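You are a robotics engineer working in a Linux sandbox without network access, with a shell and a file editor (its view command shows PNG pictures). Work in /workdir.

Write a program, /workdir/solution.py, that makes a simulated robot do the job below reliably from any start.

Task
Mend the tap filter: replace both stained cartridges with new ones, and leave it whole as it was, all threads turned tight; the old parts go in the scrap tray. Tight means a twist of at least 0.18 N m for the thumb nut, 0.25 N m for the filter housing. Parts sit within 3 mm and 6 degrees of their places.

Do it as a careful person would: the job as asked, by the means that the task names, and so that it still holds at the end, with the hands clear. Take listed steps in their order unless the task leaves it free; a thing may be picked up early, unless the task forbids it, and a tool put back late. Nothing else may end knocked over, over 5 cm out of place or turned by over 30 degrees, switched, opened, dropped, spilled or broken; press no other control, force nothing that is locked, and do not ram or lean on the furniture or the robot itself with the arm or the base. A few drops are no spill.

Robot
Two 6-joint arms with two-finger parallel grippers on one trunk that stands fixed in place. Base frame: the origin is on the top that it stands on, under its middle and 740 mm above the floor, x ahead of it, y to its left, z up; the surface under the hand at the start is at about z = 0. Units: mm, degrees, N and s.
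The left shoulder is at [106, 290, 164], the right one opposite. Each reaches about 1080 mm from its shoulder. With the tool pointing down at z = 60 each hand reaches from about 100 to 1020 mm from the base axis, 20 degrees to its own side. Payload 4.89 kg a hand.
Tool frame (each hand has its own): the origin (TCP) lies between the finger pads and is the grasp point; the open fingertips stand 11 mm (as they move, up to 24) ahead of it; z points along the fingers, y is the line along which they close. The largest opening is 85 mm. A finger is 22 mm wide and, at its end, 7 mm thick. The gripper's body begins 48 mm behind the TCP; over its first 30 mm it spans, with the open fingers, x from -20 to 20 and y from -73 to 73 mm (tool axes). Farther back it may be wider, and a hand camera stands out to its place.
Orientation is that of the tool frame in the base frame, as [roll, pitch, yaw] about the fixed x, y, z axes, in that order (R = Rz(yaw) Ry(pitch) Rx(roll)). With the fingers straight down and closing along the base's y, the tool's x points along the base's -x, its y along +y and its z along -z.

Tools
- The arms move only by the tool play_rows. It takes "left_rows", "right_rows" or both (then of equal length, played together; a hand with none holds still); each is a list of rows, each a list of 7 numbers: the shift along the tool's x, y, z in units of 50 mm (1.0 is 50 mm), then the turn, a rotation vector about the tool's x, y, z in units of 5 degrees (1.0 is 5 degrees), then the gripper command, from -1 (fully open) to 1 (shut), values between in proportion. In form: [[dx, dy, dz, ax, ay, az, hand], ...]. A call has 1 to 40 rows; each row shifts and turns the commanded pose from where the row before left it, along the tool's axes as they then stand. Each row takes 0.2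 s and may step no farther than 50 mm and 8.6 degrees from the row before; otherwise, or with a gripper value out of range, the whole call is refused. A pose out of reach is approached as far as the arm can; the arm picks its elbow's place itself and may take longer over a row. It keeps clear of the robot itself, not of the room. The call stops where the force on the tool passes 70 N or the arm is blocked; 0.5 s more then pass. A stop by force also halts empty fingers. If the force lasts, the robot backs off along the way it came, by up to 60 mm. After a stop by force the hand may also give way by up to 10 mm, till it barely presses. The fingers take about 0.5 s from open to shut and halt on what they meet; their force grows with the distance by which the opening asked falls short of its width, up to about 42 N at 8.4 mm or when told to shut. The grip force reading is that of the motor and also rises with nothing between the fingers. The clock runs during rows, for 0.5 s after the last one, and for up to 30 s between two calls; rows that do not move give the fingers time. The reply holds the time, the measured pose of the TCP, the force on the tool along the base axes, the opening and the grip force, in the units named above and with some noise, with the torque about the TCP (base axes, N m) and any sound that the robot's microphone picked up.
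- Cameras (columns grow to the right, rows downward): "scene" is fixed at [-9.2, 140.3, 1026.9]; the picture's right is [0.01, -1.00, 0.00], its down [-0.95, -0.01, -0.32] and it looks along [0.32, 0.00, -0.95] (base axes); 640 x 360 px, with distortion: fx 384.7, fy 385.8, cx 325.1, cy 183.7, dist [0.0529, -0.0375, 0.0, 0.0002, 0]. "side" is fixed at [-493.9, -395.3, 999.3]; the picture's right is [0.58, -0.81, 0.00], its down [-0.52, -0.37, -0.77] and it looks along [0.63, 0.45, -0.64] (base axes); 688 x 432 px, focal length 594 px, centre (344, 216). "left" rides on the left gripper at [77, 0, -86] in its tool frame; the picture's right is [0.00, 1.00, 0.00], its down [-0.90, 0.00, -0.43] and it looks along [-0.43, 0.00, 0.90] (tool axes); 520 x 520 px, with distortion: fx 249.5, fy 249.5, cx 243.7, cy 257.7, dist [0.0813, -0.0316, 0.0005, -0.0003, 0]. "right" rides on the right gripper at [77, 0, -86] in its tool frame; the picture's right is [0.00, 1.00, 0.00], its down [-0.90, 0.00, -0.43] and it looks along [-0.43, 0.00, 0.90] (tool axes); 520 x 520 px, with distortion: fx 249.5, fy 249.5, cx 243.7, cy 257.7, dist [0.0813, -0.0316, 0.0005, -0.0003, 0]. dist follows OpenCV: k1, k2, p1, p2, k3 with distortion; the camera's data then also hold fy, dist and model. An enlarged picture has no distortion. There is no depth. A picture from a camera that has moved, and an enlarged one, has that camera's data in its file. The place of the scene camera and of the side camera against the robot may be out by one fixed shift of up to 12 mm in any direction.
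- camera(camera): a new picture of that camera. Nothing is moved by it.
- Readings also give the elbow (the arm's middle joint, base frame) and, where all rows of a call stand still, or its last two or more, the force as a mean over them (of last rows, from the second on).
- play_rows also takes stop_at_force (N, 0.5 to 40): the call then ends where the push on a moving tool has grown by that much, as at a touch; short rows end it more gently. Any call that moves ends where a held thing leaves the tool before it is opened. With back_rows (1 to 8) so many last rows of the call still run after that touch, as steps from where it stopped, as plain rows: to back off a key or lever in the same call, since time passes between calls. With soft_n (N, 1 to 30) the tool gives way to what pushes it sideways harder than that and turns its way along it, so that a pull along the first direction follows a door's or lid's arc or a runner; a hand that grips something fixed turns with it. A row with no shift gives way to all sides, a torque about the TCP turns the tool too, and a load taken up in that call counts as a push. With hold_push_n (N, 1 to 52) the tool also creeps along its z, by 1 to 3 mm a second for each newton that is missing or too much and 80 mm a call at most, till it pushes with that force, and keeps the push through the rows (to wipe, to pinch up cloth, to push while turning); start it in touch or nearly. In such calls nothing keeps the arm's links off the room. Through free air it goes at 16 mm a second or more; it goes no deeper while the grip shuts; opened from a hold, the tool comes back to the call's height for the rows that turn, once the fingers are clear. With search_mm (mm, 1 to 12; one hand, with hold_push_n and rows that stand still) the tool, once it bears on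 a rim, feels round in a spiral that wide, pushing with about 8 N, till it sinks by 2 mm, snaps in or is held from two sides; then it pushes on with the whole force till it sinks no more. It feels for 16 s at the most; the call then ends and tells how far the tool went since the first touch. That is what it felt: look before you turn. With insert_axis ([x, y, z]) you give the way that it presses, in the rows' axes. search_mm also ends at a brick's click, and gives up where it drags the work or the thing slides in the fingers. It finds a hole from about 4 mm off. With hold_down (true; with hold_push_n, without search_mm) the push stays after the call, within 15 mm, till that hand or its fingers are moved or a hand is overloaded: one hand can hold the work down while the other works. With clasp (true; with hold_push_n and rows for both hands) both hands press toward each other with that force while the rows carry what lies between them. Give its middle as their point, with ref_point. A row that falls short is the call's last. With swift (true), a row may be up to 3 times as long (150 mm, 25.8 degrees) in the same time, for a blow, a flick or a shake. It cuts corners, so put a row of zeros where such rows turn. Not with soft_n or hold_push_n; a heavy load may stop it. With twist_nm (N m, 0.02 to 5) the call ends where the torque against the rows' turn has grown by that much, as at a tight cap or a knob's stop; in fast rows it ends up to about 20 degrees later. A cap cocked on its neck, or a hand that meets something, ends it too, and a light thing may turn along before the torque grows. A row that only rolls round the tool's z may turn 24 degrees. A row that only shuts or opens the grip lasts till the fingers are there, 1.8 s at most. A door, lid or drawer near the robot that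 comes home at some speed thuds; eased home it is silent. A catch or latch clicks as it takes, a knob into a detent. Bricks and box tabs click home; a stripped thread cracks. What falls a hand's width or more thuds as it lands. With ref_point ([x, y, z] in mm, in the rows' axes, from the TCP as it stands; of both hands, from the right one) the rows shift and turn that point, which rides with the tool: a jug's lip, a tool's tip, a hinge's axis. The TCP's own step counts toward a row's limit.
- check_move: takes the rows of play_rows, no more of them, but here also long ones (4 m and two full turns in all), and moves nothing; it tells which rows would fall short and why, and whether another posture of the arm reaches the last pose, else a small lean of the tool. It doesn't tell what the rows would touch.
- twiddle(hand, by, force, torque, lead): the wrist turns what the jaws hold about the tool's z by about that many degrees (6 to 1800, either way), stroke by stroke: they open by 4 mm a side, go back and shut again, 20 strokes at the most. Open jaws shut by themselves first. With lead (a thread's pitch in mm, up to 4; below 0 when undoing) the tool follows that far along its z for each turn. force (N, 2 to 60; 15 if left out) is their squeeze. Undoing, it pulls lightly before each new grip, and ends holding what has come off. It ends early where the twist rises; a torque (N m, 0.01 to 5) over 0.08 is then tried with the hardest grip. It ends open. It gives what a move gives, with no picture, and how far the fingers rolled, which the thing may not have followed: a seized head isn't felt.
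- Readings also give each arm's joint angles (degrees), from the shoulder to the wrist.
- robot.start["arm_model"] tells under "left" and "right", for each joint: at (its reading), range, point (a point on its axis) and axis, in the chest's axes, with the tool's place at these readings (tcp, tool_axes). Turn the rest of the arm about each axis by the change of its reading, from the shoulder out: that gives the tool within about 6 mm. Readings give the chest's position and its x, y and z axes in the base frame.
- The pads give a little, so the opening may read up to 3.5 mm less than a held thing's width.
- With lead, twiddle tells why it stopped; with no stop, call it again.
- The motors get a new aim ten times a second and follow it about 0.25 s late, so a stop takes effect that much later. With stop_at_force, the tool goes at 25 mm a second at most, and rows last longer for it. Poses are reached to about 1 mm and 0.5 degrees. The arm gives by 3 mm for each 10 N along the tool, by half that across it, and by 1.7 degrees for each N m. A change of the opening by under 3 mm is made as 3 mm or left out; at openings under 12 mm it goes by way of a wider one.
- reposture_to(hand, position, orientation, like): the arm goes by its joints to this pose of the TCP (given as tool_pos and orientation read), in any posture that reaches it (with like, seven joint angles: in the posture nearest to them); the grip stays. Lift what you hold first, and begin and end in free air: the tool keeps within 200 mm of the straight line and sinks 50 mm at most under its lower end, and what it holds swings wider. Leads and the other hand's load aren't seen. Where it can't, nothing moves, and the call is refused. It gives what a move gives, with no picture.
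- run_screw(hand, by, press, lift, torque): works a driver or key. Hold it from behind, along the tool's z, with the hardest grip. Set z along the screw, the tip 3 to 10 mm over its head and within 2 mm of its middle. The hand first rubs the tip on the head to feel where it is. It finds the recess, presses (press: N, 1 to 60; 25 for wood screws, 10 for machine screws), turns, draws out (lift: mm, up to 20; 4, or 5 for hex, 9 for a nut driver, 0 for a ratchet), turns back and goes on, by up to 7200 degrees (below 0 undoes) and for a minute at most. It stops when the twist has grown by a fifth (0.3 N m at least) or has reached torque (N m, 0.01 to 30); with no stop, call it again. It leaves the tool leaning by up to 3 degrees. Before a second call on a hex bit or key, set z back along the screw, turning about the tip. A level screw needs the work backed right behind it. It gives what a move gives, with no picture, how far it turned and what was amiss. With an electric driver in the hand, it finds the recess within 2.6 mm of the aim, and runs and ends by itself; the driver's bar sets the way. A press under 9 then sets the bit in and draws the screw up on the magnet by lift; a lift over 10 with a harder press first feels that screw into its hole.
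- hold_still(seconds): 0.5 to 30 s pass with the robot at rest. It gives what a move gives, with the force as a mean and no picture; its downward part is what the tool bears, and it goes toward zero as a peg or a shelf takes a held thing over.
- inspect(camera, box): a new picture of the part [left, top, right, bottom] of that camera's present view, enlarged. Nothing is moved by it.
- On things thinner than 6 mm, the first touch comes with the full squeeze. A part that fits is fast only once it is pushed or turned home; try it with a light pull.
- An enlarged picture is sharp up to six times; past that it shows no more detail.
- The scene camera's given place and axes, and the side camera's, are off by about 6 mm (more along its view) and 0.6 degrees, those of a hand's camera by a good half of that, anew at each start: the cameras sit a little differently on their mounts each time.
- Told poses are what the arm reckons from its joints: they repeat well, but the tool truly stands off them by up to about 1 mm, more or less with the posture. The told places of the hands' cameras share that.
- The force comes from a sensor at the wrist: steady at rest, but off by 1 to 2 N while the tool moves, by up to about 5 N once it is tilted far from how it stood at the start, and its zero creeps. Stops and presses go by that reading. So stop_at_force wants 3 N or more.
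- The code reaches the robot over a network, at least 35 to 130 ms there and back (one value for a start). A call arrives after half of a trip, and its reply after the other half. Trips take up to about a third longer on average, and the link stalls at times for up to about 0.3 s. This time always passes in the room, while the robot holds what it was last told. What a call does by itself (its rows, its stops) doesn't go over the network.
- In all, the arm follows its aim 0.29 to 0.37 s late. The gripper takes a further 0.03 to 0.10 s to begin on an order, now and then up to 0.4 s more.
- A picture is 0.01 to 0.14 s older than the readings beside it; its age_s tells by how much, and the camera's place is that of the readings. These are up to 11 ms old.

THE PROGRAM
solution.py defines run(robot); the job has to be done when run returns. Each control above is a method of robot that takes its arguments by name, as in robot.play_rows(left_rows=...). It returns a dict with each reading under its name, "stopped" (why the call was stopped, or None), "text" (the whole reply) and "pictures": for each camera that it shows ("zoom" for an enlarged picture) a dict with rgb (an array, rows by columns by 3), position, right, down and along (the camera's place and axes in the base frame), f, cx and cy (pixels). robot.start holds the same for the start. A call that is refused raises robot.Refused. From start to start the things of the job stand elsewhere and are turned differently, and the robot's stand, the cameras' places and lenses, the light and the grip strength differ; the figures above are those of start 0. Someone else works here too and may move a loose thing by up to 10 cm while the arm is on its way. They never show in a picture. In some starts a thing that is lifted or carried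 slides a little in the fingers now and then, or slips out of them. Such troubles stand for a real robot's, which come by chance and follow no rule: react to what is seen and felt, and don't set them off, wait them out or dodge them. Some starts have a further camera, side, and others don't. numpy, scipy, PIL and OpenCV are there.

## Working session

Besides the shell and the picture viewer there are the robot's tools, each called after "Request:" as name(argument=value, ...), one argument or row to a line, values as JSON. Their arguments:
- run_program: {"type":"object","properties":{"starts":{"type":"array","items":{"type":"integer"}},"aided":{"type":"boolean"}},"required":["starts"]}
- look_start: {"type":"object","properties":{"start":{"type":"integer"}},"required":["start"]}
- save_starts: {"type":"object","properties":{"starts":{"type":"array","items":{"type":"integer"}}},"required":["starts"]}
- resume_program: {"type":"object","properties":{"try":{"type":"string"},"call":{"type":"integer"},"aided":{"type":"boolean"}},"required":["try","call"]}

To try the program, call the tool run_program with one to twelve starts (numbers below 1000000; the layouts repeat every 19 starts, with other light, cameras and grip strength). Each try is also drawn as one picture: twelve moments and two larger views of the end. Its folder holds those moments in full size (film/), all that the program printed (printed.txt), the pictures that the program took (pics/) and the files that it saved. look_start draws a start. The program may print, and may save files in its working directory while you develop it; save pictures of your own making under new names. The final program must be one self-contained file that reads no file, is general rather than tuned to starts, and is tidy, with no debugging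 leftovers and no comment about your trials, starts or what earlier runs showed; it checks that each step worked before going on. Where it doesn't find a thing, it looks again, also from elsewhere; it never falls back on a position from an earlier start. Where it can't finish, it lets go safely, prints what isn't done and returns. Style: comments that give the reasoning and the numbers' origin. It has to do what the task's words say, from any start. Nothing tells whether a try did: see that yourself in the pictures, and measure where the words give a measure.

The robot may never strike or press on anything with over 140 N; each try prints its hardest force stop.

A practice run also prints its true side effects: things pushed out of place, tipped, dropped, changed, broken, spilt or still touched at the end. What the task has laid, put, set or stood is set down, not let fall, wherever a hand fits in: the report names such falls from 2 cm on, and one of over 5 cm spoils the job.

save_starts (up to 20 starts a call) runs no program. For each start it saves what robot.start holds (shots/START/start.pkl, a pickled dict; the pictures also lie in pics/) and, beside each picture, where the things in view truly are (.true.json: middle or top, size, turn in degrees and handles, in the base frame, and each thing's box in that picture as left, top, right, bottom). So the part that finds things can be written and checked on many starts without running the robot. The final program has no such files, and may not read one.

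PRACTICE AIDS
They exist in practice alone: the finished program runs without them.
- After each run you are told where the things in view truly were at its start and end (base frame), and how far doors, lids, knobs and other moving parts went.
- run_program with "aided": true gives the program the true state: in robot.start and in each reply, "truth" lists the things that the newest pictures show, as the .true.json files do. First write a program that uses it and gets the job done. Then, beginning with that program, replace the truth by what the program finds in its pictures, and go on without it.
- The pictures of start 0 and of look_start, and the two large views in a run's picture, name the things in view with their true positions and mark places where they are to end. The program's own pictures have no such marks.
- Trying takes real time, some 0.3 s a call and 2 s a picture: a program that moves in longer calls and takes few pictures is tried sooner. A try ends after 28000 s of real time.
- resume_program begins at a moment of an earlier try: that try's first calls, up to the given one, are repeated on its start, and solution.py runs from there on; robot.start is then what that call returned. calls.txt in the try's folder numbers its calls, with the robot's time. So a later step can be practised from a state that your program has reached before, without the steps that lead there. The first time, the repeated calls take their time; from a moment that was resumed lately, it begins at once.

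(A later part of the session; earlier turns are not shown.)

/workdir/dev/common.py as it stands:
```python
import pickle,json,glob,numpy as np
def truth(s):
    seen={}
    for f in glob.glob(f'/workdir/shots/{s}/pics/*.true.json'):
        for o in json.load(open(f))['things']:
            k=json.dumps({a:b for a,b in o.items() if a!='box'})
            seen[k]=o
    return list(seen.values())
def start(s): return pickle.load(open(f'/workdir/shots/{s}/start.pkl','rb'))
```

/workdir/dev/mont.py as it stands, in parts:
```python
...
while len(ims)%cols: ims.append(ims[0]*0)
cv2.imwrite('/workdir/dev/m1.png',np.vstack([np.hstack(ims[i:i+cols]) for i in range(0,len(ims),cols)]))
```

```bash
cd /workdir; mkdir -p src; cat > src/a_head.py <<'E'
"""Mend the tap filter: open it, swap the two stained cartridges, close it tight.

Lengths are in mm, angles in degrees, forces in N and twists in N m, all in the
robot's base frame unless a comment says otherwise.
"""
from collections import namedtuple

import cv2
import numpy as np
from scipy.optimize import least_squares, minimize
from scipy.spatial import cKDTree
from scipy.spatial.transform import Rotation

# ---------------------------------------------------------------------------
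# The filter and the things around it. Sizes are measured on the parts;
# heights count from the table top.
# ---------------------------------------------------------------------------

# radius, height: of the whole part. width: where the fingers hold it.
# tips: height of the fingertips over the part's foot in that hold.
Shape = namedtuple("Shape", "radius height width tips")
CARTRIDGE = Shape(21.0, 17.0, 42.0, 3.5)    # tips stay off the cartridge below
SHAPES = {
    "new": CARTRIDGE, "stained": CARTRIDGE, "carbon": CARTRIDGE, "resin": CARTRIDGE,
    "nut": Shape(20.0, 15.0, 30.0, 4.8),      # by the knob, just over the flange
    "housing": Shape(28.5, 104.5, 57.0, 85.0),  # by the fluted cap
}

SEAT_Z = 50.0       # the lowest cartridge rests here
STUD_TOP_Z = 127.0  # end of the threaded stud on the centre rod
LEVELS = 4          # cartridges on the rod

# foot: height of the part's foot when tight. turns: from first bite to tight.
Thread = namedtuple("Thread", "foot pitch turns twist")
THREADS = {"nut": Thread(118.0, 1.25, 6.0, 0.32), "housing": Thread(40.0, 2.0, 3.0, 0.45)}
CAP_TOP_Z = THREADS["housing"].foot + SHAPES["housing"].height

TRAY_HALF = np.array([75.0, 55.0])
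TRAY_HEIGHT, TRAY_FLOOR = 28.0, 4.0
# The leaflet is a folded card: its printed face leans back from its front edge.
LEAFLET_WIDTH, LEAFLET_HEIGHT, LEAFLET_DEPTH, LEAFLET_LEAN = 420.0, 265.0, 193.0, 135.0

UP = np.array([0.0, 0.0, 1.0])


class Trouble(Exception):
    """A step did not work; it may be tried again after a new look."""


def heading(angle):
    """Level unit vector at this angle from the base's x."""
    return np.array([np.cos(np.radians(angle)), np.sin(np.radians(angle)), 0.0])


def bearing(v):
    return float(np.degrees(np.arctan2(v[1], v[0])))


def wrap(angle):
    return (angle + 180.0) % 360.0 - 180.0


def at(xy, z):
    return np.array([xy[0], xy[1], z], float)


def apart(a, b):
    """Distance as seen from above."""
    return float(np.hypot(a[0] - b[0], a[1] - b[1]))


def turned(vector):
    """Rotation matrix of a rotation vector in degrees."""
    return Rotation.from_rotvec(vector, degrees=True).as_matrix()


E
cat > src/c_motion.py <<'E'
# ---------------------------------------------------------------------------
# Moving
# ---------------------------------------------------------------------------

ROLL_LIMIT = 165.0  # the last joint ends at 175
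PALM = 48.0         # the gripper's body begins this far behind the TCP


def tip_reach(opening):
    """How far the fingertips stand ahead of the TCP: they swing on 57 mm links,
    from 11 mm when open to 24 mm when nearly shut."""
    return np.sqrt(57.15 ** 2 - (opening / 2 - 6.5) ** 2) - 33.1


class Pose(namedtuple("Pose", "p yaw tilt")):
    """A tool pose whose fingers close along a level line.

    yaw is the bearing of the camera's side of the hand; it is not wrapped, so it
    also tells which way round the wrist gets there. tilt leans the hand from
    upright so that the camera rises.
    """

    @property
    def axes(self):
        h, t = heading(self.yaw), np.radians(self.tilt)
        x, z = np.cos(t) * h + np.sin(t) * UP, np.sin(t) * h - np.cos(t) * UP
        return np.column_stack([x, [h[1], -h[0], 0.0], z])

    def at_height(self, z):
        return self._replace(p=at(self.p, z))

    def raised(self, dz):
        return self.at_height(self.p[2] + dz)

    def toward(self, other, share):
        return Pose(*(a + (b - a) * share for a, b in zip(self, other)))


def steps(start, end, mm, degrees, eased=False):
    """Poses from start (left out) to end, no farther apart than mm and degrees."""
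    turn = np.hypot(end.yaw - start.yaw, end.tilt - start.tilt)
    count = max(1, int(np.ceil(max(np.linalg.norm(end.p - start.p) / mm, turn / degrees))))
    speeds = [0.25, 0.6] + [1.0] * (count - 1) + [0.6, 0.25] if eased else [1.0] * count
    return [start.toward(end, share) for share in np.cumsum(speeds) / np.sum(speeds)]


def beads(a, b, radius):
    """Overlapping balls (x, y, z, radius) that stand for a rod from a to b."""
    count = int(np.linalg.norm(b - a) / (0.7 * radius)) + 2
    return np.column_stack([np.linspace(a, b, count), np.full(count, radius)])


def gripper_balls(opening):
    """Balls, in tool axes, that cover the fingers, the knuckles and the camera."""
    half, tip = opening / 2, tip_reach(opening)
    finger = [(x, half + r - 1, tip - back, r)
              for x in (-7, 0, 7) for back, r in ((4, 5), (13, 6), (23, 8))]
    finger += [(0, half + 11, tip - 40, 17), (0, 0.6 * half + 25, tip - 60, 21),
               (0, 51, -66, 24), (0, 20, -72, 27)]
    finger = np.array(finger, float)
    camera = [(84, 0, -100, 30), (55, 0, -115, 22)]
    return np.vstack([finger, finger * [1, -1, 1, 1], camera])


class Hand:
    """One arm: its commanded pose, its latest readings and its shape."""

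    def __init__(self, robot, name):
        self.robot, self.name, self.reply = robot, name, robot.start
        self.side = 1.0 if name == "left" else -1.0
        self.base = (np.array(robot.start["arm_model"][name]["point"][0])
                     + robot.start["chest position"])
        self.opening = 85.0          # as commanded
        self.load = None             # the Hold on what it carries
        self.mount = np.zeros(6)     # the camera's shift and turn from its told place
        self.resync()

    def read(self, what):
        return np.array(self.reply[f"{self.name}_{what}"], float)

    @property
    def position(self):
        return self.read("tool_pos")

    @property
    def axes(self):
        return Rotation.from_euler("xyz", self.read("orientation"), degrees=True).as_matrix()

    @property
    def width(self):
        return float(self.read("grip_width"))

    def resync(self):
        """Take the measured pose for the commanded one, as the robot does at a stop."""
        self.sent = self.position, self.axes
        yaw = bearing(self.axes[:, 1]) + 90.0
        tilt = np.degrees(np.arctan2(self.axes[2, 0], -self.axes[2, 2]))
        self.aim = self.pose(self.position, yaw, tilt)

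    # The arm's shape. Link lengths are those of robot.start["arm_model"].

    def joints(self, pose):
        """Elbow, the three wrist joints and the direction of the shoulder's
        offset; None where the arm cannot take the pose."""
        z = pose.axes[:, 2]
        wrist3 = pose.p - 242.0 * z
        out = apart(wrist3, self.base)
        if out < 150.0:
            return None
        swing = bearing(wrist3 - self.base) + self.side * np.degrees(np.arcsin(134.0 / out))
        inward = heading(swing - 90.0 * self.side)
        link = self.side * np.cross(inward, z)
        wrist2 = wrist3 - 100.0 * link / np.linalg.norm(link)
        wrist1 = wrist2 - 127.0 * inward
        chord = wrist1 - 7.0 * inward - self.base
        length = np.linalg.norm(chord)
        if not 100.0 < length < 805.0:
            return None
        along = (425.0 ** 2 - 392.0 ** 2 + length ** 2) / (2 * length)
        across = self.side * np.cross(inward, chord) * np.sqrt(425.0 ** 2 - along ** 2)
        elbow = self.base + 7.0 * inward + (chord * along + across) / length
        return elbow, wrist1, wrist2, wrist3, inward

    def neutral_yaw(self, xy):
        """The yaw of an upright hand at xy with its last joint at mid range."""
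        out = max(apart(xy, self.base), 150.0)
        swing = wrap(bearing(at(xy, 0) - self.base) + 60.0 * self.side) - 60.0 * self.side
        return swing + self.side * np.degrees(np.arcsin(134.0 / out)) + 180.0

    def pose(self, p, yaw, tilt=0.0):
        """That pose, with its yaw unwrapped into the last joint's range."""
        neutral = self.neutral_yaw(p - 242.0 * Pose(p, yaw, tilt).axes[:, 2])
        return Pose(np.array(p, float), neutral + wrap(yaw - neutral), tilt)

    def roll(self, pose):
        return pose.yaw - self.neutral_yaw(pose.p - 242.0 * pose.axes[:, 2])

    def balls(self, pose, opening):
        """Balls that cover the arm and hand in that pose; None if out of range."""
        joints = self.joints(pose)
        if joints is None or abs(self.roll(pose)) > ROLL_LIMIT + 5.0:
            return None
        elbow, wrist1, wrist2, wrist3, inward = joints
        axes = pose.axes
        hand = gripper_balls(opening)
        hand[:, :3] = pose.p + hand[:, :3] @ axes.T
        return np.vstack([
            hand,
            beads(pose.p - 115.0 * axes[:, 2], wrist3, 46.0),
            beads(wrist3, wrist2, 62.0), beads(wrist2, wrist1, 62.0),
            beads(wrist1, elbow, 55.0),
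            beads(elbow + 131.0 * inward, self.base + 138.0 * inward, 70.0)])

    # Rows.

    def rows(self, poses):
        p, axes = self.sent
        command = float(np.clip(1.0 - self.opening / 42.5, -1.0, 1.0))
        rows = []
        for pose in poses:
            shift = axes.T @ (pose.p - p) / 50.0
            turn = Rotation.from_matrix(axes.T @ pose.axes).as_rotvec(degrees=True) / 5.0
            rows.append([*np.round(shift, 6).tolist(), *np.round(turn, 6).tolist(), command])
            p, axes = pose.p, pose.axes
        return rows

    def can_follow(self, corners):
        """Whether the robot reckons that the arm gets along this way."""
        poses = [pose for a, b in zip([self.aim] + corners, corners)
                 for pose in steps(a, b, 300.0, 60.0)]
        try:
            reply = self.robot.check_move(**{f"{self.name}_rows": self.rows(poses)})
        except self.robot.Refused:
            return False
        return "every row is in reach" in reply["text"]

    def play(self, poses, **guard):
        """Play one row a pose. True if the guard (a touch or a twist) ended it."""
        for first in range(0, len(poses), 40):
            part, start = poses[first:first + 40], self.aim
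            self.reply = self.robot.play_rows(**{f"{self.name}_rows": self.rows(part)}, **guard)
            stopped = self.reply["stopped"]
            if stopped:
                self.resync()
                way = part[-1].p - start.p
                if "row's line" in stopped and start[1:] == part[-1][1:] and way.any():
                    self.aim = start.toward(part[-1], (self.position - start.p) @ way / (way @ way))
                    self.sent = self.aim.p, self.aim.axes
                if guard and "as was asked" in stopped:
                    return True
                raise Trouble(stopped)
            self.aim = part[-1]
            self.sent = self.aim.p, self.aim.axes
        return False

    def move(self, *corners):
        """Go through free air and come to rest; slow ends keep the corners sharp."""
        poses = [self.aim]
        for corner in corners:
            if np.linalg.norm(corner.p - poses[-1].p) > 0.05 or corner[1:] != poses[-1][1:]:
                poses += steps(poses[-1], corner, 36.0 if self.load else 48.0, 8.3, eased=True)
        self.play(poses + [corners[-1]])
        if np.linalg.norm(self.position - self.aim.p) > 6.0:
            self.resync()
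            raise Trouble(f"the {self.name} hand fell short of its aim")

    def feel(self, pose, force, speed=25.0):
        """Go straight to pose at speed (mm/s). True if it met that force on the way."""
        return self.play(steps(self.aim, pose, 0.2 * speed, 2.0), stop_at_force=force)

    def spin(self, yaw, rise=0.0, speed=115.0, **guard):
        """Roll the upright hand to yaw at speed (degrees/s), rising as it goes."""
        end = self.aim.raised(rise)._replace(yaw=yaw)
        return self.play([self.aim] + steps(self.aim, end, 1.0, 0.2 * speed), **guard)

    def grip(self, opening):
        self.opening = opening
        self.play([self.aim] * 2)

    def push(self):
        """The upward force on the tool, as a mean at rest."""
        self.play([self.aim] * 3)
        return float(self.read("mean force")[2])


E
cat > dev/collect.py <<'E'
import pickle
LOG=[]
def cyl(xy,r,z0,z1,sp=5.):
    pts=[]
    for z in np.arange(z1,z0,-2*sp):
        a=np.arange(0,2*np.pi,sp/r); pts.append(np.column_stack([xy[0]+r*np.cos(a),xy[1]+r*np.sin(a),np.full(len(a),z)]))
    return np.vstack(pts)
def run(robot):
    try: run2(robot)
    except Trouble as e: print('TROUBLE',e)
    finally: pickle.dump(LOG,open('log.pkl','wb'))
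def run2(robot):
    h=Hand(robot,'right'); l=Hand(robot,'left')
    T=lambda n,r=None:[o for o in (r or h.reply)['truth'] if o['name']==n]
    c=T('filter housing')[0]['centre']; z0=T('filter housing')[0]['foot_top_z'][0]-40.
    NAME=dict(new='sediment cartridge',stained='stained cartridge',carbon='carbon cartridge',resin='resin cartridge',nut='thumb nut',housing='filter housing')
    def snap(tag,p=None,r=0):
        if p is None: rep=robot.camera(camera='right'); pic=rep['pictures']['right']
        else:
            q=(np.atleast_2d(p)-h.position)@h.axes-[77,0,-86]
            d=q@[-0.43,0,0.903]; u=243.7+249.5*q[:,1]/d; v=257.7+249.5*(q@[-0.903,0,-0.43])/d; s=249.5*r/d
            rep=robot.inspect(camera='right',box=[int(min(u-s)),int(min(v-s)),int(max(u+s)),int(max(v+s))]); pic=rep['pictures']['zoom']
        LOG.append(dict(tag=tag,pic=pic,truth=rep['truth'],p=h.position,R=h.axes,w=h.width,z0=z0))
        return rep
    def rel(kind,tag,rep=None):
        os=T(NAME[kind],rep)
        if not os: print('  ',tag,kind,'unseen',h.width); return
        o=min(os,key=lambda o:np.linalg.norm(o['centre']-h.position))
        print('  ',tag,kind,h.reply['time'],np.round((o['centre']-h.position)@h.axes,1),o['tilt'],h.width,h.read('finger_force'))
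    def inhand(kind,tag):
        s=SHAPES[kind]; foot=h.position-UP*(tip_reach(s.width)+s.tips)
        rel(kind,tag,snap(f'hand {kind} {tag}',[foot,foot+UP*s.height],s.radius+14))
    def P(xy,z,roll=0): return Pose(at(xy,z0+z),h.neutral_yaw(xy)+roll,0.)
    l.move(l.aim.at_height(420),l.pose(np.array([480,480,420.]),180))
    h.move(h.aim.at_height(420),P(c,420),P(c,330)); snap('wide')
    rep=robot.camera(camera='scene'); LOG.append(dict(tag='scene',pic=rep['pictures']['scene'],truth=rep['truth'],z0=z0,poses=(tuple(l.aim),tuple(h.aim))))
    for roll,z in ((-135,190),(-45,190),(45,190),(135,190),(135,290),(15,290),(-105,290)):
        h.move(h.aim.at_height(z0+z)); h.spin(h.neutral_yaw(c)+roll); h.move(h.aim)
        snap('cal',at(c,z0+144),42)
        if z>200: snap('wide')
    h.spin(h.neutral_yaw(c)); h.opening=0; h.move(P(c,144.5+24+8)); h.feel(P(c,160),4,8); print('touch',h.position[2]-z0-144.5,z0)
    h.move(P(c,185))
    tray=T('scrap')[0]; busy=[(c,75),(tray['top'],95),((0,0),110),((60,-420),240),((106,290),120)]+[(o['centre'],25) for o in T('sediment cartridge')]
    for L in T('leaflet'): busy+=[(L['centre']+heading(L['yaw'])*t,140) for t in range(-180,181,60)]
    def spot():
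        g=[(x,y) for x in range(120,460,10) for y in range(-300,300,10) if all(apart((x,y),b)>r+55 for b,r in busy)]
        s=min(g,key=lambda p:apart(p,c)); busy.append((s,35)); return s
    parked={}
    def best_roll(xy):
        obs=[c]+([parked['housing']] if 'housing' in parked and apart(parked['housing'],xy)>5 else [])+[(30,0),(106,290)]
        return max(range(-150,151,30),key=lambda r:min(130,min(apart(at(xy,0)+85*heading(h.neutral_yaw(xy)+r),o) for o in obs))-abs(r)*.05)
    def put(kind,xy,hold,floor=0,roll=None):
        s=SHAPES[kind]; roll=best_roll(xy) if roll is None else roll
        h.move(P(xy,140+hold,roll)); snap('wide held '+kind); inhand(kind,'carried')
        h.move(P(xy,floor+hold+20,roll)); h.feel(P(xy,floor+hold-5,roll),4,12); rel(kind,'down')
        h.grip(s.width+16); h.load=None; h.move(P(xy,s.height+65,roll)); snap('wide'); snap('table '+kind,[at(xy,z0),at(xy,z0+s.height)],s.radius+16); h.move(P(xy,185,roll))
    def lost(kind,e):
        print('LOST',kind,h.reply['time'],e,[x for x in h.reply['text'].split('\n') if 'sound' in x or 'heard' in x]); h.load=None
        h.move(h.aim.at_height(300)); rep=snap('lost '+kind); print([(o['centre'],o['tilt']) for o in T(NAME[kind],rep)])
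    for kind in ('housing','nut'):
        s,t=SHAPES[kind],THREADS[kind]; hold=s.tips+tip_reach(s.width); n=h.neutral_yaw(c)
        h.opening=s.width+14; h.move(P(c,190)); snap('rod '+kind,at(c,z0+t.foot+s.height),s.radius+16); h.move(P(c,t.foot+hold))
        for i in range(10):
            h.spin(n-160); h.grip(0); h.spin(n+160,t.pitch*320/360)
            if (i+1)*320>t.turns*360+30:
                z=h.aim
                if not h.feel(z.raised(5),7,6): break
                h.move(z)
            h.grip(s.width+10)
        print(kind,'strokes',i+1); h.load=1
        try:
            inhand(kind,'gripped')
            h.feel(h.aim.at_height(z0+140+hold),12); inhand(kind,'lifted'); h.spin(n)
            xy=spot(); put(kind,xy,hold); parked[kind]=xy
        except Trouble as e: lost(kind,e)
    k=0
    for lev,kind in ((3,'resin'),(2,'stained'),(1,'carbon'),(0,'stained')):
        s=CARTRIDGE; foot=SEAT_Z+17*lev; hold=max(s.tips+tip_reach(42),STUD_TOP_Z+2-PALM-foot)
        h.opening=56; h.move(P(c,185)); snap(f'rod {kind}',at(c,z0+foot+17),38)
        h.move(P(c,foot+hold+20))
        if h.feel(P(c,foot+hold),5): print('hit on way down',h.position[2]-z0)
        if lev==0:
            print('palm',h.feel(P(c,72),4,6),h.position[2]-z0); h.move(P(c,foot+hold))
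        h.grip(0); h.load=1
        if abs(h.width-42)>4: print('bad width',h.width); h.grip(60); h.move(P(c,185)); continue
        try:
            inhand(kind,'gripped')
            h.feel(h.aim.at_height(z0+140+hold),12); inhand(kind,'lifted')
            if kind=='stained':
                tray=T('scrap')[0]; xy=tray['top']+heading(tray['yaw'])*(28-56*k); k+=1
                roll=min((wrap(tray['yaw']+a-h.neutral_yaw(xy)) for a in (0,180)),key=lambda r:abs(wrap(r-best_roll(xy)))+(abs(r)>160)*200)
                put(kind,xy,hold,4,roll)
            else: xy=spot(); put(kind,xy,hold); parked[kind]=xy
        except Trouble as e: lost(kind,e)
    kind='new'
    for i in range(2):
        xy=T(NAME[kind],robot.start)[i]['centre']; roll=best_roll(xy); h.opening=60
        if not h.can_follow([P(xy,185,roll),P(xy,25,roll)]): print('unreachable',xy); continue
        for j in range(3):
            h.move(h.aim.at_height(z0+185),P(xy,185,roll),P(xy,82,roll)); snap('wide'); rep=snap('table new',at(xy,z0+10),38)
            n=min(T(NAME[kind],rep),key=lambda o:apart(o['centre'],xy))['centre']
            if apart(n,xy)<3: break
            print('MOVED',xy,n); xy=n; roll=best_roll(xy)
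        h.feel(P(xy,25.7,roll),5); h.grip(0); h.load=1
        try:
            inhand(kind,'gripped'); h.move(P(xy,166,roll)); inhand(kind,'lifted'); h.move(P(c,166)); inhand(kind,'over'); put(kind,xy,25.7)
        except Trouble as e: lost(kind,e)
E
cat src/a_head.py src/c_motion.py dev/collect.py > solution.py
cat > dev/t1.py <<'E'
import sys; sys.path.insert(0,'/workdir')
from solution import *
from common import *
class R: pass
for s in (0,13):
    r=R(); r.start=start(s)
    for n in ('left','right'):
        h=Hand(r,n); print(h.aim,h.roll(h.aim),r.start[n+'_joint angles'][6]); print(np.round(h.joints(h.aim)[:4]).tolist()); print(np.round(np.array(r.start['arm_model'][n]['point'][3:])+[0,0,164]).tolist(), np.abs(h.aim.axes-h.axes).max())
E
cd dev; python3 t1.py
```

```text
Pose(p=array([513.6, 438.8, 324.3]), yaw=np.float64(180.0), tilt=np.float64(0.0)) -19.539724503842763 -19.6
[[8.0, 394.0, 585.0], [377.0, 525.0, 566.0], [419.0, 405.0, 566.0], [514.0, 439.0, 566.0]]
[[8.0, 394.0, 585.0], [377.0, 525.0, 566.0], [419.0, 406.0, 566.0], [514.0, 439.0, 466.0]] 2.4492935982947064e-16
Pose(p=array([ 547.2, -124.3,  337.4]), yaw=np.float64(179.9), tilt=np.float64(0.0)) -17.75670542346134 17.7
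[[117.0, -395.0, 585.0], [490.0, -276.0, 579.0], [452.0, -155.0, 579.0], [547.0, -124.0, 579.0]]
[[117.0, -394.0, 584.0], [491.0, -276.0, 580.0], [452.0, -154.0, 580.0], [548.0, -124.0, 480.0]] 0.0017453283658983227
Pose(p=array([385.1, -44.7, 350. ]), yaw=np.float64(180.0), tilt=np.float64(0.0)) 41.343028563704905 41.3
[[100.0, 376.0, 585.0], [394.0, 117.0, 592.0], [310.0, 21.0, 592.0], [385.0, -45.0, 592.0]]
[[100.0, 376.0, 585.0], [394.0, 117.0, 592.0], [310.0, 21.0, 592.0], [385.0, -45.0, 492.0]] 2.4492935982947064e-16
Pose(p=array([ 466.6, -484.3,  349.9]), yaw=np.float64(179.8998254669862), tilt=np.float64(0.10000015230859391)) 27.840276914052225 -28.0
[[-27.0, -366.0, 577.0], [319.0, -550.0, 592.0], [379.0, -437.0, 592.0], [467.0, -484.0, 592.0]]
[[-27.0, -366.0, 577.0], [319.0, -550.0, 592.0], [378.0, -438.0, 592.0], [467.0, -485.0, 492.0]] 0.00174532570761188
```

```bash
cd /workdir; python3 - <<'E'
s=open('src/c_motion.py').read()
s=s.replace("self.aim = self.pose(self.position, yaw, tilt)","self.aim = self.pose(self.position, yaw, tilt if abs(tilt) > 4.0 else 0.0)")
open('src/c_motion.py','w').write(s)
E
cat src/a_head.py src/c_motion.py dev/collect.py > solution.py
```

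```text
(no output)
```

Request:
run_program(
  starts=[1],
  aided=true,
)

```text
start 1: the program ran to its end; ended at 372 s after 233 calls; force stops 0; side effects: none; picture: runs/008_start1/film.png
truly, at the start (base frame, mm): bowl seal middle [314.0, 100.0, 37.0], turned -98.0 degrees; sediment cartridge middle [111.0, -89.0, 8.0], turned 46.0 degrees; carbon cartridge middle [314.0, 100.0, 75.0], turned -98.0 degrees; sediment cartridge middle [219.0, 170.0, 8.0], turned 42.0 degrees; resin cartridge middle [314.0, 100.0, 109.0], turned -98.0 degrees; filter housing middle [314.0, 100.0, 91.0], turned -98.0 degrees; stained cartridge middle [314.0, 100.0, 58.0], turned -98.0 degrees; stained cartridge middle [314.0, 100.0, 92.0], turned -98.0 degrees; scrap top [292.0, -127.0, 3.0], turned -95.0 degrees; leaflet middle [594.0, -5.0, 132.0], turned -108.0 degrees; scrap tray middle [292.0, -127.0, 13.0], turned -95.0 degrees
truly, at the end (base frame, mm): bowl seal middle [314.0, 100.0, 37.0], turned -98.0 degrees; sediment cartridge middle [110.0, -89.0, 8.0], turned 45.0 degrees; carbon cartridge middle [180.0, 101.0, 8.0], turned -45.0 degrees; sediment cartridge middle [219.0, 171.0, 8.0], turned 42.0 degrees; resin cartridge middle [429.0, 161.0, 8.0], turned -42.0 degrees; thumb nut middle [220.0, 11.0, 7.0], turned -174.0 degrees; filter housing middle [310.0, 230.0, 51.0], turned -111.0 degrees; stained cartridge middle [293.0, -99.0, 12.0], turned -57.0 degrees; stained cartridge middle [289.0, -155.0, 12.0], turned -63.0 degrees; scrap top [292.0, -127.0, 3.0], turned -95.0 degrees; scrap tray middle [292.0, -127.0, 13.0], turned -95.0 degrees; leaflet middle [594.0, -5.0, 132.0], turned -108.0 degrees
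touch 24.400000000000006 -1.0
housing strokes 4
   gripped housing 92.4 [-0.3  0.6 51.3] 0 56.8 35.6
   lifted housing 97.0 [-0.1  0.3 51.1] 0 56.8 35.3
   carried housing 102.5 [-0.2  0.1 51.3] 0 56.8 35.7
   down housing 108.1 [ 0.2 -0.6 51.7] 0 56.8 35.9
nut strokes 7
   gripped nut 189.1 [-0.9  0.3 22.4] 0 29.2 35.6
   lifted nut 190.3 [-0.6  0.2 22.8] 0 29.2 35.7
   carried nut 195.2 [ 0.2 -0.3 22.5] 0 29.2 35.7
   down nut 200.6 [-0.3  0.2 22.4] 0 29.2 35.8
   gripped resin 214.2 [-0.5 -0.2 16.9] 0 42.0 36.0
   lifted resin 216.7 [ 0.8 -0.1 17.5] 0 42.0 36.2
   carried resin 219.9 [-0.  -0.1 17.7] 0 42.0 36.5
   down resin 225.4 [-0.2  0.6 16.9] 0 42.0 36.2
   gripped stained 239.8 [ 0.8 -0.5 17.2] 0 42.0 36.3
   lifted stained 242.9 [ 0.8  0.5 17.1] 0 42.0 35.3
   carried stained 246.3 [ 0.7  0.  16.8] 0 42.0 35.6
   down stained 251.8 [ 1.   0.1 16.8] 0 42.0 35.8
   gripped carbon 266.0 [-0.1  0.5 17.3] 0 42.0 35.3
   lifted carbon 269.8 [-0.  -0.3 17.9] 0 42.0 35.8
   carried carbon 272.9 [-0.3  0.2 17. ] 0 40.8 32.8
   down carbon 278.4 [-0.1 -0.4 17.1] 0 40.8 32.5
palm True 81.8
   gripped stained 295.6 [ 0.4 -0.4 22.9] 0 42.0 36.3
   lifted stained 300.0 [ 0.1  0.  23.8] 0 42.0 35.9
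   carried stained 303.0 [ 0.1  0.1 22.7] 0 41.6 34.7
   down stained 308.4 [ 0.7  0.6 22.8] 0 41.6 35.0
   gripped new 322.6 [ 0.4 -0.6 16.9] 0 41.2 36.2
   lifted new 325.1 [ 0.6 -0.6 16.8] 0 41.2 35.7
   over new 328.7 [ 0.8  0.2 16.9] 0 41.2 35.7
   carried new 332.1 [-0.  -0.2 16.5] 0 41.2 36.1
   down new 337.6 [ 0.5  0.2 16.6] 0 41.2 35.2
   gripped new 352.8 [ 0.2 -0.5 17.1] 0 41.2 35.8
   lifted new 355.5 [ 0.3  0.4 17.5] 0 41.2 35.1
   over new 358.1 [ 0.9  0.1 17.4] 0 41.2 35.2
   carried new 360.7 [ 0.7  0.1 17.9] 0 41.2 36.0
   down new 366.3 [-0.4 -0.3 17.1] 0 41.2 35.9
```

```bash
cd /workdir; d=$(ls -d runs/* | tail -1); echo $d; ls -la $d; df -h . | tail -1
```

```text
runs/008_start1
total 58324
drwxr-xr-x 4 agent agent     4096 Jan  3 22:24 .
drwxr-xr-x 9 agent agent     4096 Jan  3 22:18 ..
-rw-r--r-- 1 agent agent     4787 Jan  1  1970 calls.txt
drwxr-xr-x 2 agent agent     4096 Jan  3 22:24 film
-rw-r--r-- 1 agent agent  1224455 Jan  1  1970 film.png
-rw-r--r-- 1 agent agent 58449363 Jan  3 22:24 log.pkl
drwxr-xr-x 2 agent agent     4096 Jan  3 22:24 pics
-rw-r--r-- 1 agent agent     1805 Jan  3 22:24 printed.txt
-rw-r--r-- 1 agent agent    19156 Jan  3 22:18 solution.py
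/dev/vda        252G  1.6G   80G   2% /
```

```bash
cd /workdir; python3 - <<'E'
s=open('dev/collect.py').read()
s=s.replace("STUD_TOP_Z+2-PALM-foot","83-foot").replace("        if lev==0:\n            print('palm',h.feel(P(c,72),4,6),h.position[2]-z0); h.move(P(c,foot+hold))\n","")
s=s.replace("import pickle\n","import pickle,builtins\n_f=open('out.txt','w')\ndef print(*a): builtins.print(*a,file=_f,flush=True)\n")
open('dev/collect.py','w').write(s)
E
cat src/a_head.py src/c_motion.py dev/collect.py > solution.py
```

```text
(no output)
```

Request:
run_program(
  starts=[2,4,5,7,8,9,10,12,14,17],
  aided=true,
)

```text
start 2: the program ran to its end; ended at 373 s after 231 calls; force stops 0; side effects: none; picture: runs/009_start2/film.png
truly, at the start (base frame, mm): bowl seal middle [226.0, 141.0, 34.0], turned -78.0 degrees; sediment cartridge middle [134.0, 105.0, 4.0], turned -165.0 degrees; carbon cartridge middle [226.0, 141.0, 71.0], turned -78.0 degrees; sediment cartridge middle [180.0, -20.0, 4.0], turned 147.0 degrees; resin cartridge middle [226.0, 141.0, 105.0], turned -78.0 degrees; thumb nut middle [226.0, 141.0, 121.0], turned -78.0 degrees; filter housing middle [226.0, 141.0, 88.0], turned -78.0 degrees; stained cartridge middle [226.0, 141.0, 54.0], turned -78.0 degrees; stained cartridge middle [226.0, 141.0, 88.0], turned -78.0 degrees; scrap top [326.0, -154.0, 0.0], turned -88.0 degrees; leaflet middle [545.0, 83.0, 128.0], turned -83.0 degrees; scrap tray middle [326.0, -154.0, 10.0], turned -88.0 degrees
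truly, at the end (base frame, mm): bowl seal middle [226.0, 141.0, 34.0], turned -78.0 degrees; sediment cartridge middle [135.0, 192.0, 4.0], turned -167.0 degrees; carbon cartridge middle [440.0, -260.0, 4.0], turned -134.0 degrees; sediment cartridge middle [180.0, -20.0, 4.0], turned 148.0 degrees; resin cartridge middle [140.0, -90.0, 4.0], turned -83.0 degrees; thumb nut middle [320.0, 51.0, 3.0], turned -180.0 degrees; filter housing middle [329.0, 220.0, 48.0], turned 17.0 degrees; stained cartridge middle [325.0, -126.0, 8.0], turned -46.0 degrees; stained cartridge middle [327.0, -182.0, 8.0], turned -46.0 degrees; scrap top [326.0, -154.0, 0.0], turned -88.0 degrees; scrap tray middle [326.0, -154.0, 10.0], turned -88.0 degrees; leaflet middle [545.0, 83.0, 128.0], turned -83.0 degrees

start 4: the program ran to its end; ended at 356 s after 211 calls; force stops 0; side effects: none; picture: runs/009_start4/film.png
truly, at the start (base frame, mm): bowl seal middle [284.0, 240.0, 33.0], turned -82.0 degrees; sediment cartridge middle [165.0, 186.0, 3.0], turned 118.0 degrees; carbon cartridge middle [284.0, 240.0, 70.0], turned -82.0 degrees; sediment cartridge middle [284.0, 113.0, 3.0], turned -119.0 degrees; resin cartridge middle [284.0, 240.0, 104.0], turned -82.0 degrees; thumb nut middle [284.0, 240.0, 120.0], turned -82.0 degrees; filter housing middle [284.0, 240.0, 87.0], turned -82.0 degrees; stained cartridge middle [284.0, 240.0, 53.0], turned -82.0 degrees; stained cartridge middle [284.0, 240.0, 87.0], turned -82.0 degrees; scrap top [177.0, -51.0, -1.0], turned -142.0 degrees; leaflet middle [505.0, 363.0, 127.0], turned -91.0 degrees
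truly, at the end (base frame, mm): bowl seal middle [284.0, 240.0, 33.0], turned -82.0 degrees; sediment cartridge middle [165.0, 186.0, 3.0], turned 118.0 degrees; carbon cartridge middle [421.0, 1.0, 3.0], turned -107.0 degrees; sediment cartridge middle [287.0, 114.0, 3.0], turned -119.0 degrees; resin cartridge middle [330.0, -30.0, 3.0], turned -103.0 degrees; thumb nut middle [350.0, 60.0, 2.0], turned -179.0 degrees; filter housing middle [199.0, 110.0, 47.0], turned -40.0 degrees; stained cartridge middle [200.0, -33.0, 7.0], turned -104.0 degrees; stained cartridge middle [155.0, -68.0, 7.0], turned -104.0 degrees; scrap top [177.0, -51.0, -1.0], turned -142.0 degrees; scrap tray middle [177.0, -51.0, 9.0], turned -142.0 degrees; leaflet middle [505.0, 363.0, 127.0], turned -91.0 degrees

start 5: the program ran to its end; ended at 373 s after 231 calls; force stops 0; side effects: none; picture: runs/009_start5/film.png
truly, at the start (base frame, mm): bowl seal middle [274.0, 110.0, 33.0], turned -101.0 degrees; sediment cartridge middle [117.0, 17.0, 3.0], turned -140.0 degrees; carbon cartridge middle [274.0, 110.0, 70.0], turned -101.0 degrees; sediment cartridge middle [148.0, 115.0, 3.0], turned -77.0 degrees; resin cartridge middle [274.0, 110.0, 104.0], turned -101.0 degrees; filter housing middle [274.0, 110.0, 87.0], turned -101.0 degrees; stained cartridge middle [274.0, 110.0, 53.0], turned -101.0 degrees; stained cartridge middle [274.0, 110.0, 87.0], turned -101.0 degrees; scrap top [207.0, -137.0, -1.0], turned -91.0 degrees; leaflet middle [530.0, -52.0, 127.0], turned -89.0 degrees
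truly, at the end (base frame, mm): bowl seal middle [274.0, 110.0, 33.0], turned -101.0 degrees; sediment cartridge middle [117.0, 17.0, 3.0], turned -139.0 degrees; carbon cartridge middle [330.0, -230.0, 3.0], turned -145.0 degrees; sediment cartridge middle [148.0, 115.0, 3.0], turned -77.0 degrees; resin cartridge middle [370.0, 250.0, 3.0], turned -41.0 degrees; thumb nut middle [330.0, -9.0, 2.0], turned 166.0 degrees; filter housing middle [281.0, 240.0, 47.0], turned -175.0 degrees; stained cartridge middle [207.0, -109.0, 7.0], turned -67.0 degrees; stained cartridge middle [206.0, -165.0, 7.0], turned -67.0 degrees; scrap top [207.0, -137.0, -1.0], turned -91.0 degrees; scrap tray middle [207.0, -137.0, 9.0], turned -91.0 degrees; leaflet middle [530.0, -52.0, 127.0], turned -89.0 degrees

start 7: the program ran to its end; ended at 370 s after 231 calls; force stops 0; side effects: none; picture: runs/009_start7/film.png
truly, at the start (base frame, mm): bowl seal middle [321.0, 85.0, 36.0], turned -99.0 degrees; sediment cartridge middle [91.0, 59.0, 6.0], turned 8.0 degrees; carbon cartridge middle [321.0, 85.0, 73.0], turned -99.0 degrees; sediment cartridge middle [212.0, 162.0, 6.0], turned -87.0 degrees; resin cartridge middle [321.0, 85.0, 107.0], turned -99.0 degrees; filter housing middle [321.0, 85.0, 90.0], turned -99.0 degrees; stained cartridge middle [321.0, 85.0, 56.0], turned -99.0 degrees; stained cartridge middle [321.0, 85.0, 90.0], turned -99.0 degrees; scrap top [343.0, -107.0, 2.0], turned -77.0 degrees; leaflet middle [645.0, 116.0, 130.0], turned -115.0 degrees; scrap tray middle [343.0, -107.0, 12.0], turned -77.0 degrees
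truly, at the end (base frame, mm): bowl seal middle [321.0, 85.0, 36.0], turned -99.0 degrees; sediment cartridge middle [92.0, 60.0, 6.0], turned 8.0 degrees; carbon cartridge middle [220.0, -9.0, 6.0], turned -97.0 degrees; sediment cartridge middle [211.0, 162.0, 6.0], turned -88.0 degrees; resin cartridge middle [280.0, 210.0, 6.0], turned -119.0 degrees; thumb nut middle [190.0, 81.0, 5.0], turned -136.0 degrees; filter housing middle [410.0, 180.0, 50.0], turned -149.0 degrees; stained cartridge middle [337.0, -79.0, 10.0], turned -45.0 degrees; stained cartridge middle [349.0, -133.0, 10.0], turned -46.0 degrees; scrap top [343.0, -107.0, 2.0], turned -77.0 degrees; scrap tray middle [343.0, -107.0, 12.0], turned -77.0 degrees; leaflet middle [645.0, 116.0, 130.0], turned -115.0 degrees

start 8: the program ran to its end; ended at 377 s after 231 calls; force stops 0; side effects: none; picture: runs/009_start8/film.png
truly, at the start (base frame, mm): bowl seal middle [317.0, 44.0, 37.0], turned -97.0 degrees; sediment cartridge middle [96.0, -82.0, 7.0], turned 88.0 degrees; carbon cartridge middle [317.0, 44.0, 74.0], turned -97.0 degrees; sediment cartridge middle [258.0, -125.0, 7.0], turned 163.0 degrees; resin cartridge middle [317.0, 44.0, 108.0], turned -97.0 degrees; thumb nut middle [317.0, 44.0, 124.0], turned -97.0 degrees; filter housing middle [317.0, 44.0, 91.0], turned -97.0 degrees; stained cartridge middle [317.0, 44.0, 57.0], turned -97.0 degrees; stained cartridge middle [317.0, 44.0, 91.0], turned -97.0 degrees; scrap top [374.0, -234.0, 3.0], turned -123.0 degrees; leaflet middle [640.0, 143.0, 131.0], turned -107.0 degrees; scrap tray middle [374.0, -234.0, 13.0], turned -123.0 degrees
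truly, at the end (base frame, mm): bowl seal middle [317.0, 44.0, 37.0], turned -97.0 degrees; sediment cartridge middle [97.0, -83.0, 7.0], turned 88.0 degrees; carbon cartridge middle [240.0, 149.0, 7.0], turned -114.0 degrees; sediment cartridge middle [258.0, -125.0, 7.0], turned 164.0 degrees; resin cartridge middle [381.0, -70.0, 7.0], turned -82.0 degrees; thumb nut middle [350.0, 170.0, 6.0], turned 126.0 degrees; filter housing middle [210.0, -29.0, 51.0], turned -54.0 degrees; stained cartridge middle [390.0, -211.0, 11.0], turned -86.0 degrees; stained cartridge middle [359.0, -258.0, 11.0], turned -81.0 degrees; scrap top [374.0, -234.0, 3.0], turned -123.0 degrees; scrap tray middle [374.0, -234.0, 13.0], turned -123.0 degrees

start 9: the program ran to its end; ended at 110 s after 65 calls; force stops 0; side effects: wf bowl is still touched; picture: runs/009_start9/film.png
truly, at the start (base frame, mm): bowl seal middle [350.0, 158.0, 37.0], turned -90.0 degrees; sediment cartridge middle [176.0, -105.0, 7.0], turned 156.0 degrees; carbon cartridge middle [350.0, 158.0, 74.0], turned -90.0 degrees; sediment cartridge middle [216.0, 116.0, 7.0], turned -136.0 degrees; resin cartridge middle [350.0, 158.0, 108.0], turned -90.0 degrees; filter housing middle [350.0, 158.0, 91.0], turned -90.0 degrees; stained cartridge middle [350.0, 158.0, 57.0], turned -90.0 degrees; stained cartridge middle [350.0, 158.0, 91.0], turned -90.0 degrees; scrap top [396.0, -63.0, 3.0], turned 153.0 degrees; leaflet middle [671.0, 219.0, 131.0], turned -83.0 degrees; scrap tray middle [396.0, -63.0, 13.0], turned 153.0 degrees
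truly, at the end (base frame, mm): bowl seal middle [350.0, 158.0, 37.0], turned -90.0 degrees; sediment cartridge middle [176.0, -105.0, 7.0], turned 156.0 degrees; carbon cartridge middle [350.0, 158.0, 74.0], turned -90.0 degrees; sediment cartridge middle [216.0, 116.0, 7.0], turned -136.0 degrees; resin cartridge middle [350.0, 158.0, 108.0], turned -90.0 degrees; filter housing middle [350.0, 158.0, 97.0], turned 110.0 degrees; stained cartridge middle [350.0, 158.0, 57.0], turned -90.0 degrees; stained cartridge middle [350.0, 158.0, 91.0], turned -90.0 degrees; scrap top [396.0, -63.0, 3.0], turned 153.0 degrees; scrap tray middle [396.0, -63.0, 13.0], turned 153.0 degrees; leaflet middle [671.0, 219.0, 131.0], turned -83.0 degrees

start 10: the program ran to its end; ended at 406 s after 231 calls; force stops 0; side effects: none; picture: runs/009_start10/film.png
truly, at the start (base frame, mm): bowl seal middle [243.0, 116.0, 33.0], turned -77.0 degrees; sediment cartridge middle [158.0, 6.0, 4.0], turned 83.0 degrees; carbon cartridge middle [243.0, 116.0, 71.0], turned -77.0 degrees; sediment cartridge middle [100.0, 123.0, 4.0], turned -102.0 degrees; resin cartridge middle [243.0, 116.0, 105.0], turned -77.0 degrees; filter housing middle [243.0, 116.0, 88.0], turned -77.0 degrees; stained cartridge middle [243.0, 116.0, 54.0], turned -77.0 degrees; stained cartridge middle [243.0, 116.0, 88.0], turned -77.0 degrees; scrap top [324.0, -90.0, -1.0], turned -84.0 degrees; leaflet middle [541.0, 272.0, 128.0], turned -85.0 degrees; scrap tray middle [324.0, -90.0, 9.0], turned -84.0 degrees
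truly, at the end (base frame, mm): bowl seal middle [243.0, 116.0, 33.0], turned -77.0 degrees; sediment cartridge middle [158.0, 6.0, 4.0], turned 83.0 degrees; carbon cartridge middle [300.0, -240.0, 4.0], turned -124.0 degrees; sediment cartridge middle [100.0, 124.0, 4.0], turned -101.0 degrees; resin cartridge middle [170.0, -79.0, 4.0], turned -84.0 degrees; thumb nut middle [281.0, 250.0, 3.0], turned 77.0 degrees; filter housing middle [350.0, 191.0, 48.0], turned 16.0 degrees; stained cartridge middle [321.0, -62.0, 8.0], turned -39.0 degrees; stained cartridge middle [327.0, -118.0, 8.0], turned -39.0 degrees; scrap top [324.0, -90.0, -1.0], turned -84.0 degrees; scrap tray middle [324.0, -90.0, 9.0], turned -84.0 degrees; leaflet middle [541.0, 272.0, 128.0], turned -85.0 degrees

start 12: the program ran to its end; ended at 376 s after 222 calls; force stops 0; side effects: none; picture: runs/009_start12/film.png
truly, at the start (base frame, mm): bowl seal middle [252.0, 172.0, 33.0], turned -76.0 degrees; sediment cartridge middle [145.0, 112.0, 3.0], turned 50.0 degrees; carbon cartridge middle [252.0, 172.0, 70.0], turned -76.0 degrees; sediment cartridge middle [317.0, 52.0, 3.0], turned -19.0 degrees; resin cartridge middle [252.0, 172.0, 104.0], turned -76.0 degrees; filter housing middle [252.0, 172.0, 87.0], turned -76.0 degrees; stained cartridge middle [252.0, 172.0, 53.0], turned -76.0 degrees; stained cartridge middle [252.0, 172.0, 87.0], turned -76.0 degrees; scrap top [158.0, -130.0, -1.0], turned 150.0 degrees; leaflet middle [525.0, 361.0, 127.0], turned -89.0 degrees; scrap tray middle [158.0, -130.0, 9.0], turned 150.0 degrees
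truly, at the end (base frame, mm): bowl seal middle [252.0, 172.0, 33.0], turned -76.0 degrees; sediment cartridge middle [154.0, 181.0, 3.0], turned 29.0 degrees; carbon cartridge middle [401.0, 30.0, 3.0], turned -96.0 degrees; sediment cartridge middle [317.0, 52.0, 3.0], turned -20.0 degrees; resin cartridge middle [260.0, -20.0, 3.0], turned -89.0 degrees; thumb nut middle [200.0, 50.0, 2.0], turned -138.0 degrees; filter housing middle [310.0, 290.0, 47.0], turned -125.0 degrees; stained cartridge middle [183.0, -145.0, 7.0], turned -165.0 degrees; stained cartridge middle [134.0, -116.0, 7.0], turned -165.0 degrees; scrap top [158.0, -130.0, -1.0], turned 150.0 degrees; scrap tray middle [158.0, -130.0, 9.0], turned 150.0 degrees; leaflet middle [525.0, 361.0, 127.0], turned -89.0 degrees

start 14: the program ran to its end; ended at 361 s after 231 calls; force stops 0; side effects: none; picture: runs/009_start14/film.png
truly, at the start (base frame, mm): bowl seal middle [269.0, 92.0, 31.0], turned -78.0 degrees; sediment cartridge middle [127.0, -127.0, 2.0], turned 118.0 degrees; carbon cartridge middle [269.0, 92.0, 69.0], turned -78.0 degrees; sediment cartridge middle [161.0, 116.0, 2.0], turned -26.0 degrees; resin cartridge middle [269.0, 92.0, 103.0], turned -78.0 degrees; filter housing middle [269.0, 92.0, 86.0], turned -78.0 degrees; stained cartridge middle [269.0, 92.0, 52.0], turned -78.0 degrees; stained cartridge middle [269.0, 92.0, 86.0], turned -78.0 degrees; scrap top [319.0, -126.0, -3.0], turned 74.0 degrees; leaflet middle [542.0, 265.0, 126.0], turned -65.0 degrees; scrap tray middle [319.0, -126.0, 7.0], turned 74.0 degrees
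truly, at the end (base frame, mm): bowl seal middle [269.0, 92.0, 31.0], turned -78.0 degrees; sediment cartridge middle [127.0, -127.0, 2.0], turned 118.0 degrees; carbon cartridge middle [410.0, 0.0, 2.0], turned -96.0 degrees; sediment cartridge middle [161.0, 116.0, 2.0], turned -25.0 degrees; resin cartridge middle [300.0, 220.0, 2.0], turned -134.0 degrees; thumb nut middle [199.0, -20.0, 1.0], turned -160.0 degrees; filter housing middle [400.0, 91.0, 46.0], turned -18.0 degrees; stained cartridge middle [311.0, -152.0, 6.0], turned -58.0 degrees; stained cartridge middle [327.0, -99.0, 6.0], turned -58.0 degrees; scrap top [319.0, -126.0, -3.0], turned 74.0 degrees; scrap tray middle [319.0, -126.0, 7.0], turned 74.0 degrees; leaflet middle [542.0, 265.0, 126.0], turned -65.0 degrees

start 17: the program ran to its end; ended at 375 s after 231 calls; force stops 0; side effects: none; picture: runs/009_start17/film.png
truly, at the start (base frame, mm): bowl seal middle [277.0, 170.0, 34.0], turned -77.0 degrees; sediment cartridge middle [198.0, 19.0, 5.0], turned 20.0 degrees; carbon cartridge middle [277.0, 170.0, 72.0], turned -77.0 degrees; sediment cartridge middle [64.0, -123.0, 5.0], turned -59.0 degrees; resin cartridge middle [277.0, 170.0, 106.0], turned -77.0 degrees; filter housing middle [277.0, 170.0, 88.0], turned -77.0 degrees; stained cartridge middle [277.0, 170.0, 55.0], turned -77.0 degrees; stained cartridge middle [277.0, 170.0, 89.0], turned -77.0 degrees; scrap top [305.0, -122.0, 0.0], turned -67.0 degrees; leaflet middle [579.0, 101.0, 129.0], turned -87.0 degrees; scrap tray middle [305.0, -122.0, 10.0], turned -67.0 degrees
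truly, at the end (base frame, mm): bowl seal middle [277.0, 170.0, 34.0], turned -77.0 degrees; sediment cartridge middle [198.0, 18.0, 5.0], turned 20.0 degrees; carbon cartridge middle [161.0, 109.0, 5.0], turned -160.0 degrees; sediment cartridge middle [64.0, -123.0, 5.0], turned -60.0 degrees; resin cartridge middle [331.0, 289.0, 5.0], turned -166.0 degrees; thumb nut middle [380.0, 89.0, 4.0], turned -89.0 degrees; filter housing middle [279.0, 38.0, 48.0], turned -45.0 degrees; stained cartridge middle [293.0, -96.0, 9.0], turned -22.0 degrees; stained cartridge middle [315.0, -147.0, 9.0], turned -22.0 degrees; scrap top [305.0, -122.0, 0.0], turned -67.0 degrees; scrap tray middle [305.0, -122.0, 10.0], turned -67.0 degrees
```

```bash
cd /workdir; for d in $(ls -d runs/* | tail -10); do echo $d; grep -v '^  ' $d/out.txt | grep -v strokes | cut -c1-220; python3 - <<E
import re,numpy as np
last=None
for l in open('$d/out.txt'):
    m=re.match(r'\s+(\w+) (\w+) (\S+) \[(.*)\] (\S+)',l)
    if not m: continue
    v=np.array(m[4].split()+[m[5]],float)
    if m[1]!='gripped' and abs(v-last).max()>1.9: print('SLID',last,l.strip())
    last=v
E
done
```

```text
runs/009_start10
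touch 23.900000000000006 -5.0
SLID [-0.4  0.2 16.   0. ] down carbon 305.8 [-0.1  0.  20.6] 0 40.5 23.2
runs/009_start12
touch 23.400000000000006 -5.0
LOST new 343.1 stopped in row 8 (right hand): the held thing left the tool; the commanded pose is now the measured one ['heard: thud']
[([154.0, 181.0, 3.0], 180), ([317.0, 52.0, 3.0], 0)]
runs/009_start14
touch 23.69999999999999 -7.0
runs/009_start17
touch 24.0 -4.0
SLID [-0.6  0.  17.2  0. ] carried resin 222.6 [-0.8 -0.4 22.3] 0 40.5 24.0
runs/009_start2
touch 23.400000000000006 -4.0
SLID [32.7 80.  17.2  0. ] lifted new 325.7 [ 33.2  80.9 157.7] 0 0.0 18.2
SLID [ 33.2  80.9 157.7   0. ] over new 329.4 [  0.2 104.4 158. ] 0 0.0 18.6
SLID [  0.2 104.4 158.    0. ] carried new 333.2 [ 33.   80.5 157.8] 0 0.0 18.7
SLID [ 33.   80.5 157.8   0. ] down new 338.7 [32.7 79.9 15.5] 0 0.0 18.6
runs/009_start4
touch 23.599999999999994 -5.0
unreachable [165.0, 186.0, 3.0]
SLID [-0.7 -0.3 69.   0. ] lifted new 338.6 [  0.4  -0.5 158. ] 0 0.0 31.1
SLID [  0.4  -0.5 158.    0. ] over new 341.9 [110.1 -64.6 157.8] 0 0.0 31.2
SLID [110.1 -64.6 157.8   0. ] carried new 345.1 [ -0.3   0.2 158.2] 0 0.0 31.0
SLID [ -0.3   0.2 158.2   0. ] down new 349.5 [-0.1  0.2 32.8] 0 0.0 31.0
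runs/009_start5
touch 23.80000000000001 -5.0
runs/009_start7
touch 23.0 -2.0
runs/009_start8
touch 23.400000000000006 -1.0
runs/009_start9
touch 22.5 -1.0
LOST housing 98.7 stopped in row 6 (right hand): the held thing left the tool; the commanded pose is now the measured one []
[([350.0, 158.0, 97.0], 0)]
TROUBLE the right hand fell short of its aim
```

```bash
cd /workdir/dev; cat >> common.py <<'E'
import cv2
def logs(pat='/workdir/runs/00[89]_*'):
    for d in sorted(glob.glob(pat)):
        yield d.split('start')[-1], pickle.load(open(d+'/log.pkl','rb'))
def mont(ims,cols,h,name='/workdir/dev/m1.png',tags=None):
    out=[]
    for k,i in enumerate(ims):
        if i.ndim==2: i=np.dstack([i]*3)
        i=np.ascontiguousarray(np.clip(i,0,255).astype(np.uint8)[:,:,::-1]); f=h/max(i.shape[:2])
        i=cv2.resize(i,None,fx=f,fy=f,interpolation=cv2.INTER_AREA if f<1 else cv2.INTER_CUBIC)
        if tags: cv2.putText(i,str(tags[k]),(3,12),0,0.4,(0,255,255),1)
        out.append(i)
    H=max(i.shape[0] for i in out); W=max(i.shape[1] for i in out)
    out=[np.pad(i,((0,H-i.shape[0]),(0,W-i.shape[1]),(0,0))) for i in out]
    while len(out)%cols: out.append(out[0]*0)
    cv2.imwrite(name,np.vstack([np.hstack(out[i:i+cols]) for i in range(0,len(out),cols)]))
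E
python3 -c "
from common import *
for s,L in logs('/workdir/runs/009_start12'):
    L=[e for e in L if not e['tag'].startswith(('wide','scene')) and 'carried' not in e['tag']]
    L=L[3:5]+L[7:]
    print(len(L)); mont([e['pic']['rgb'] for e in L[:32]],8,235,tags=[e['tag'] for e in L])
"
```

```text
35
```

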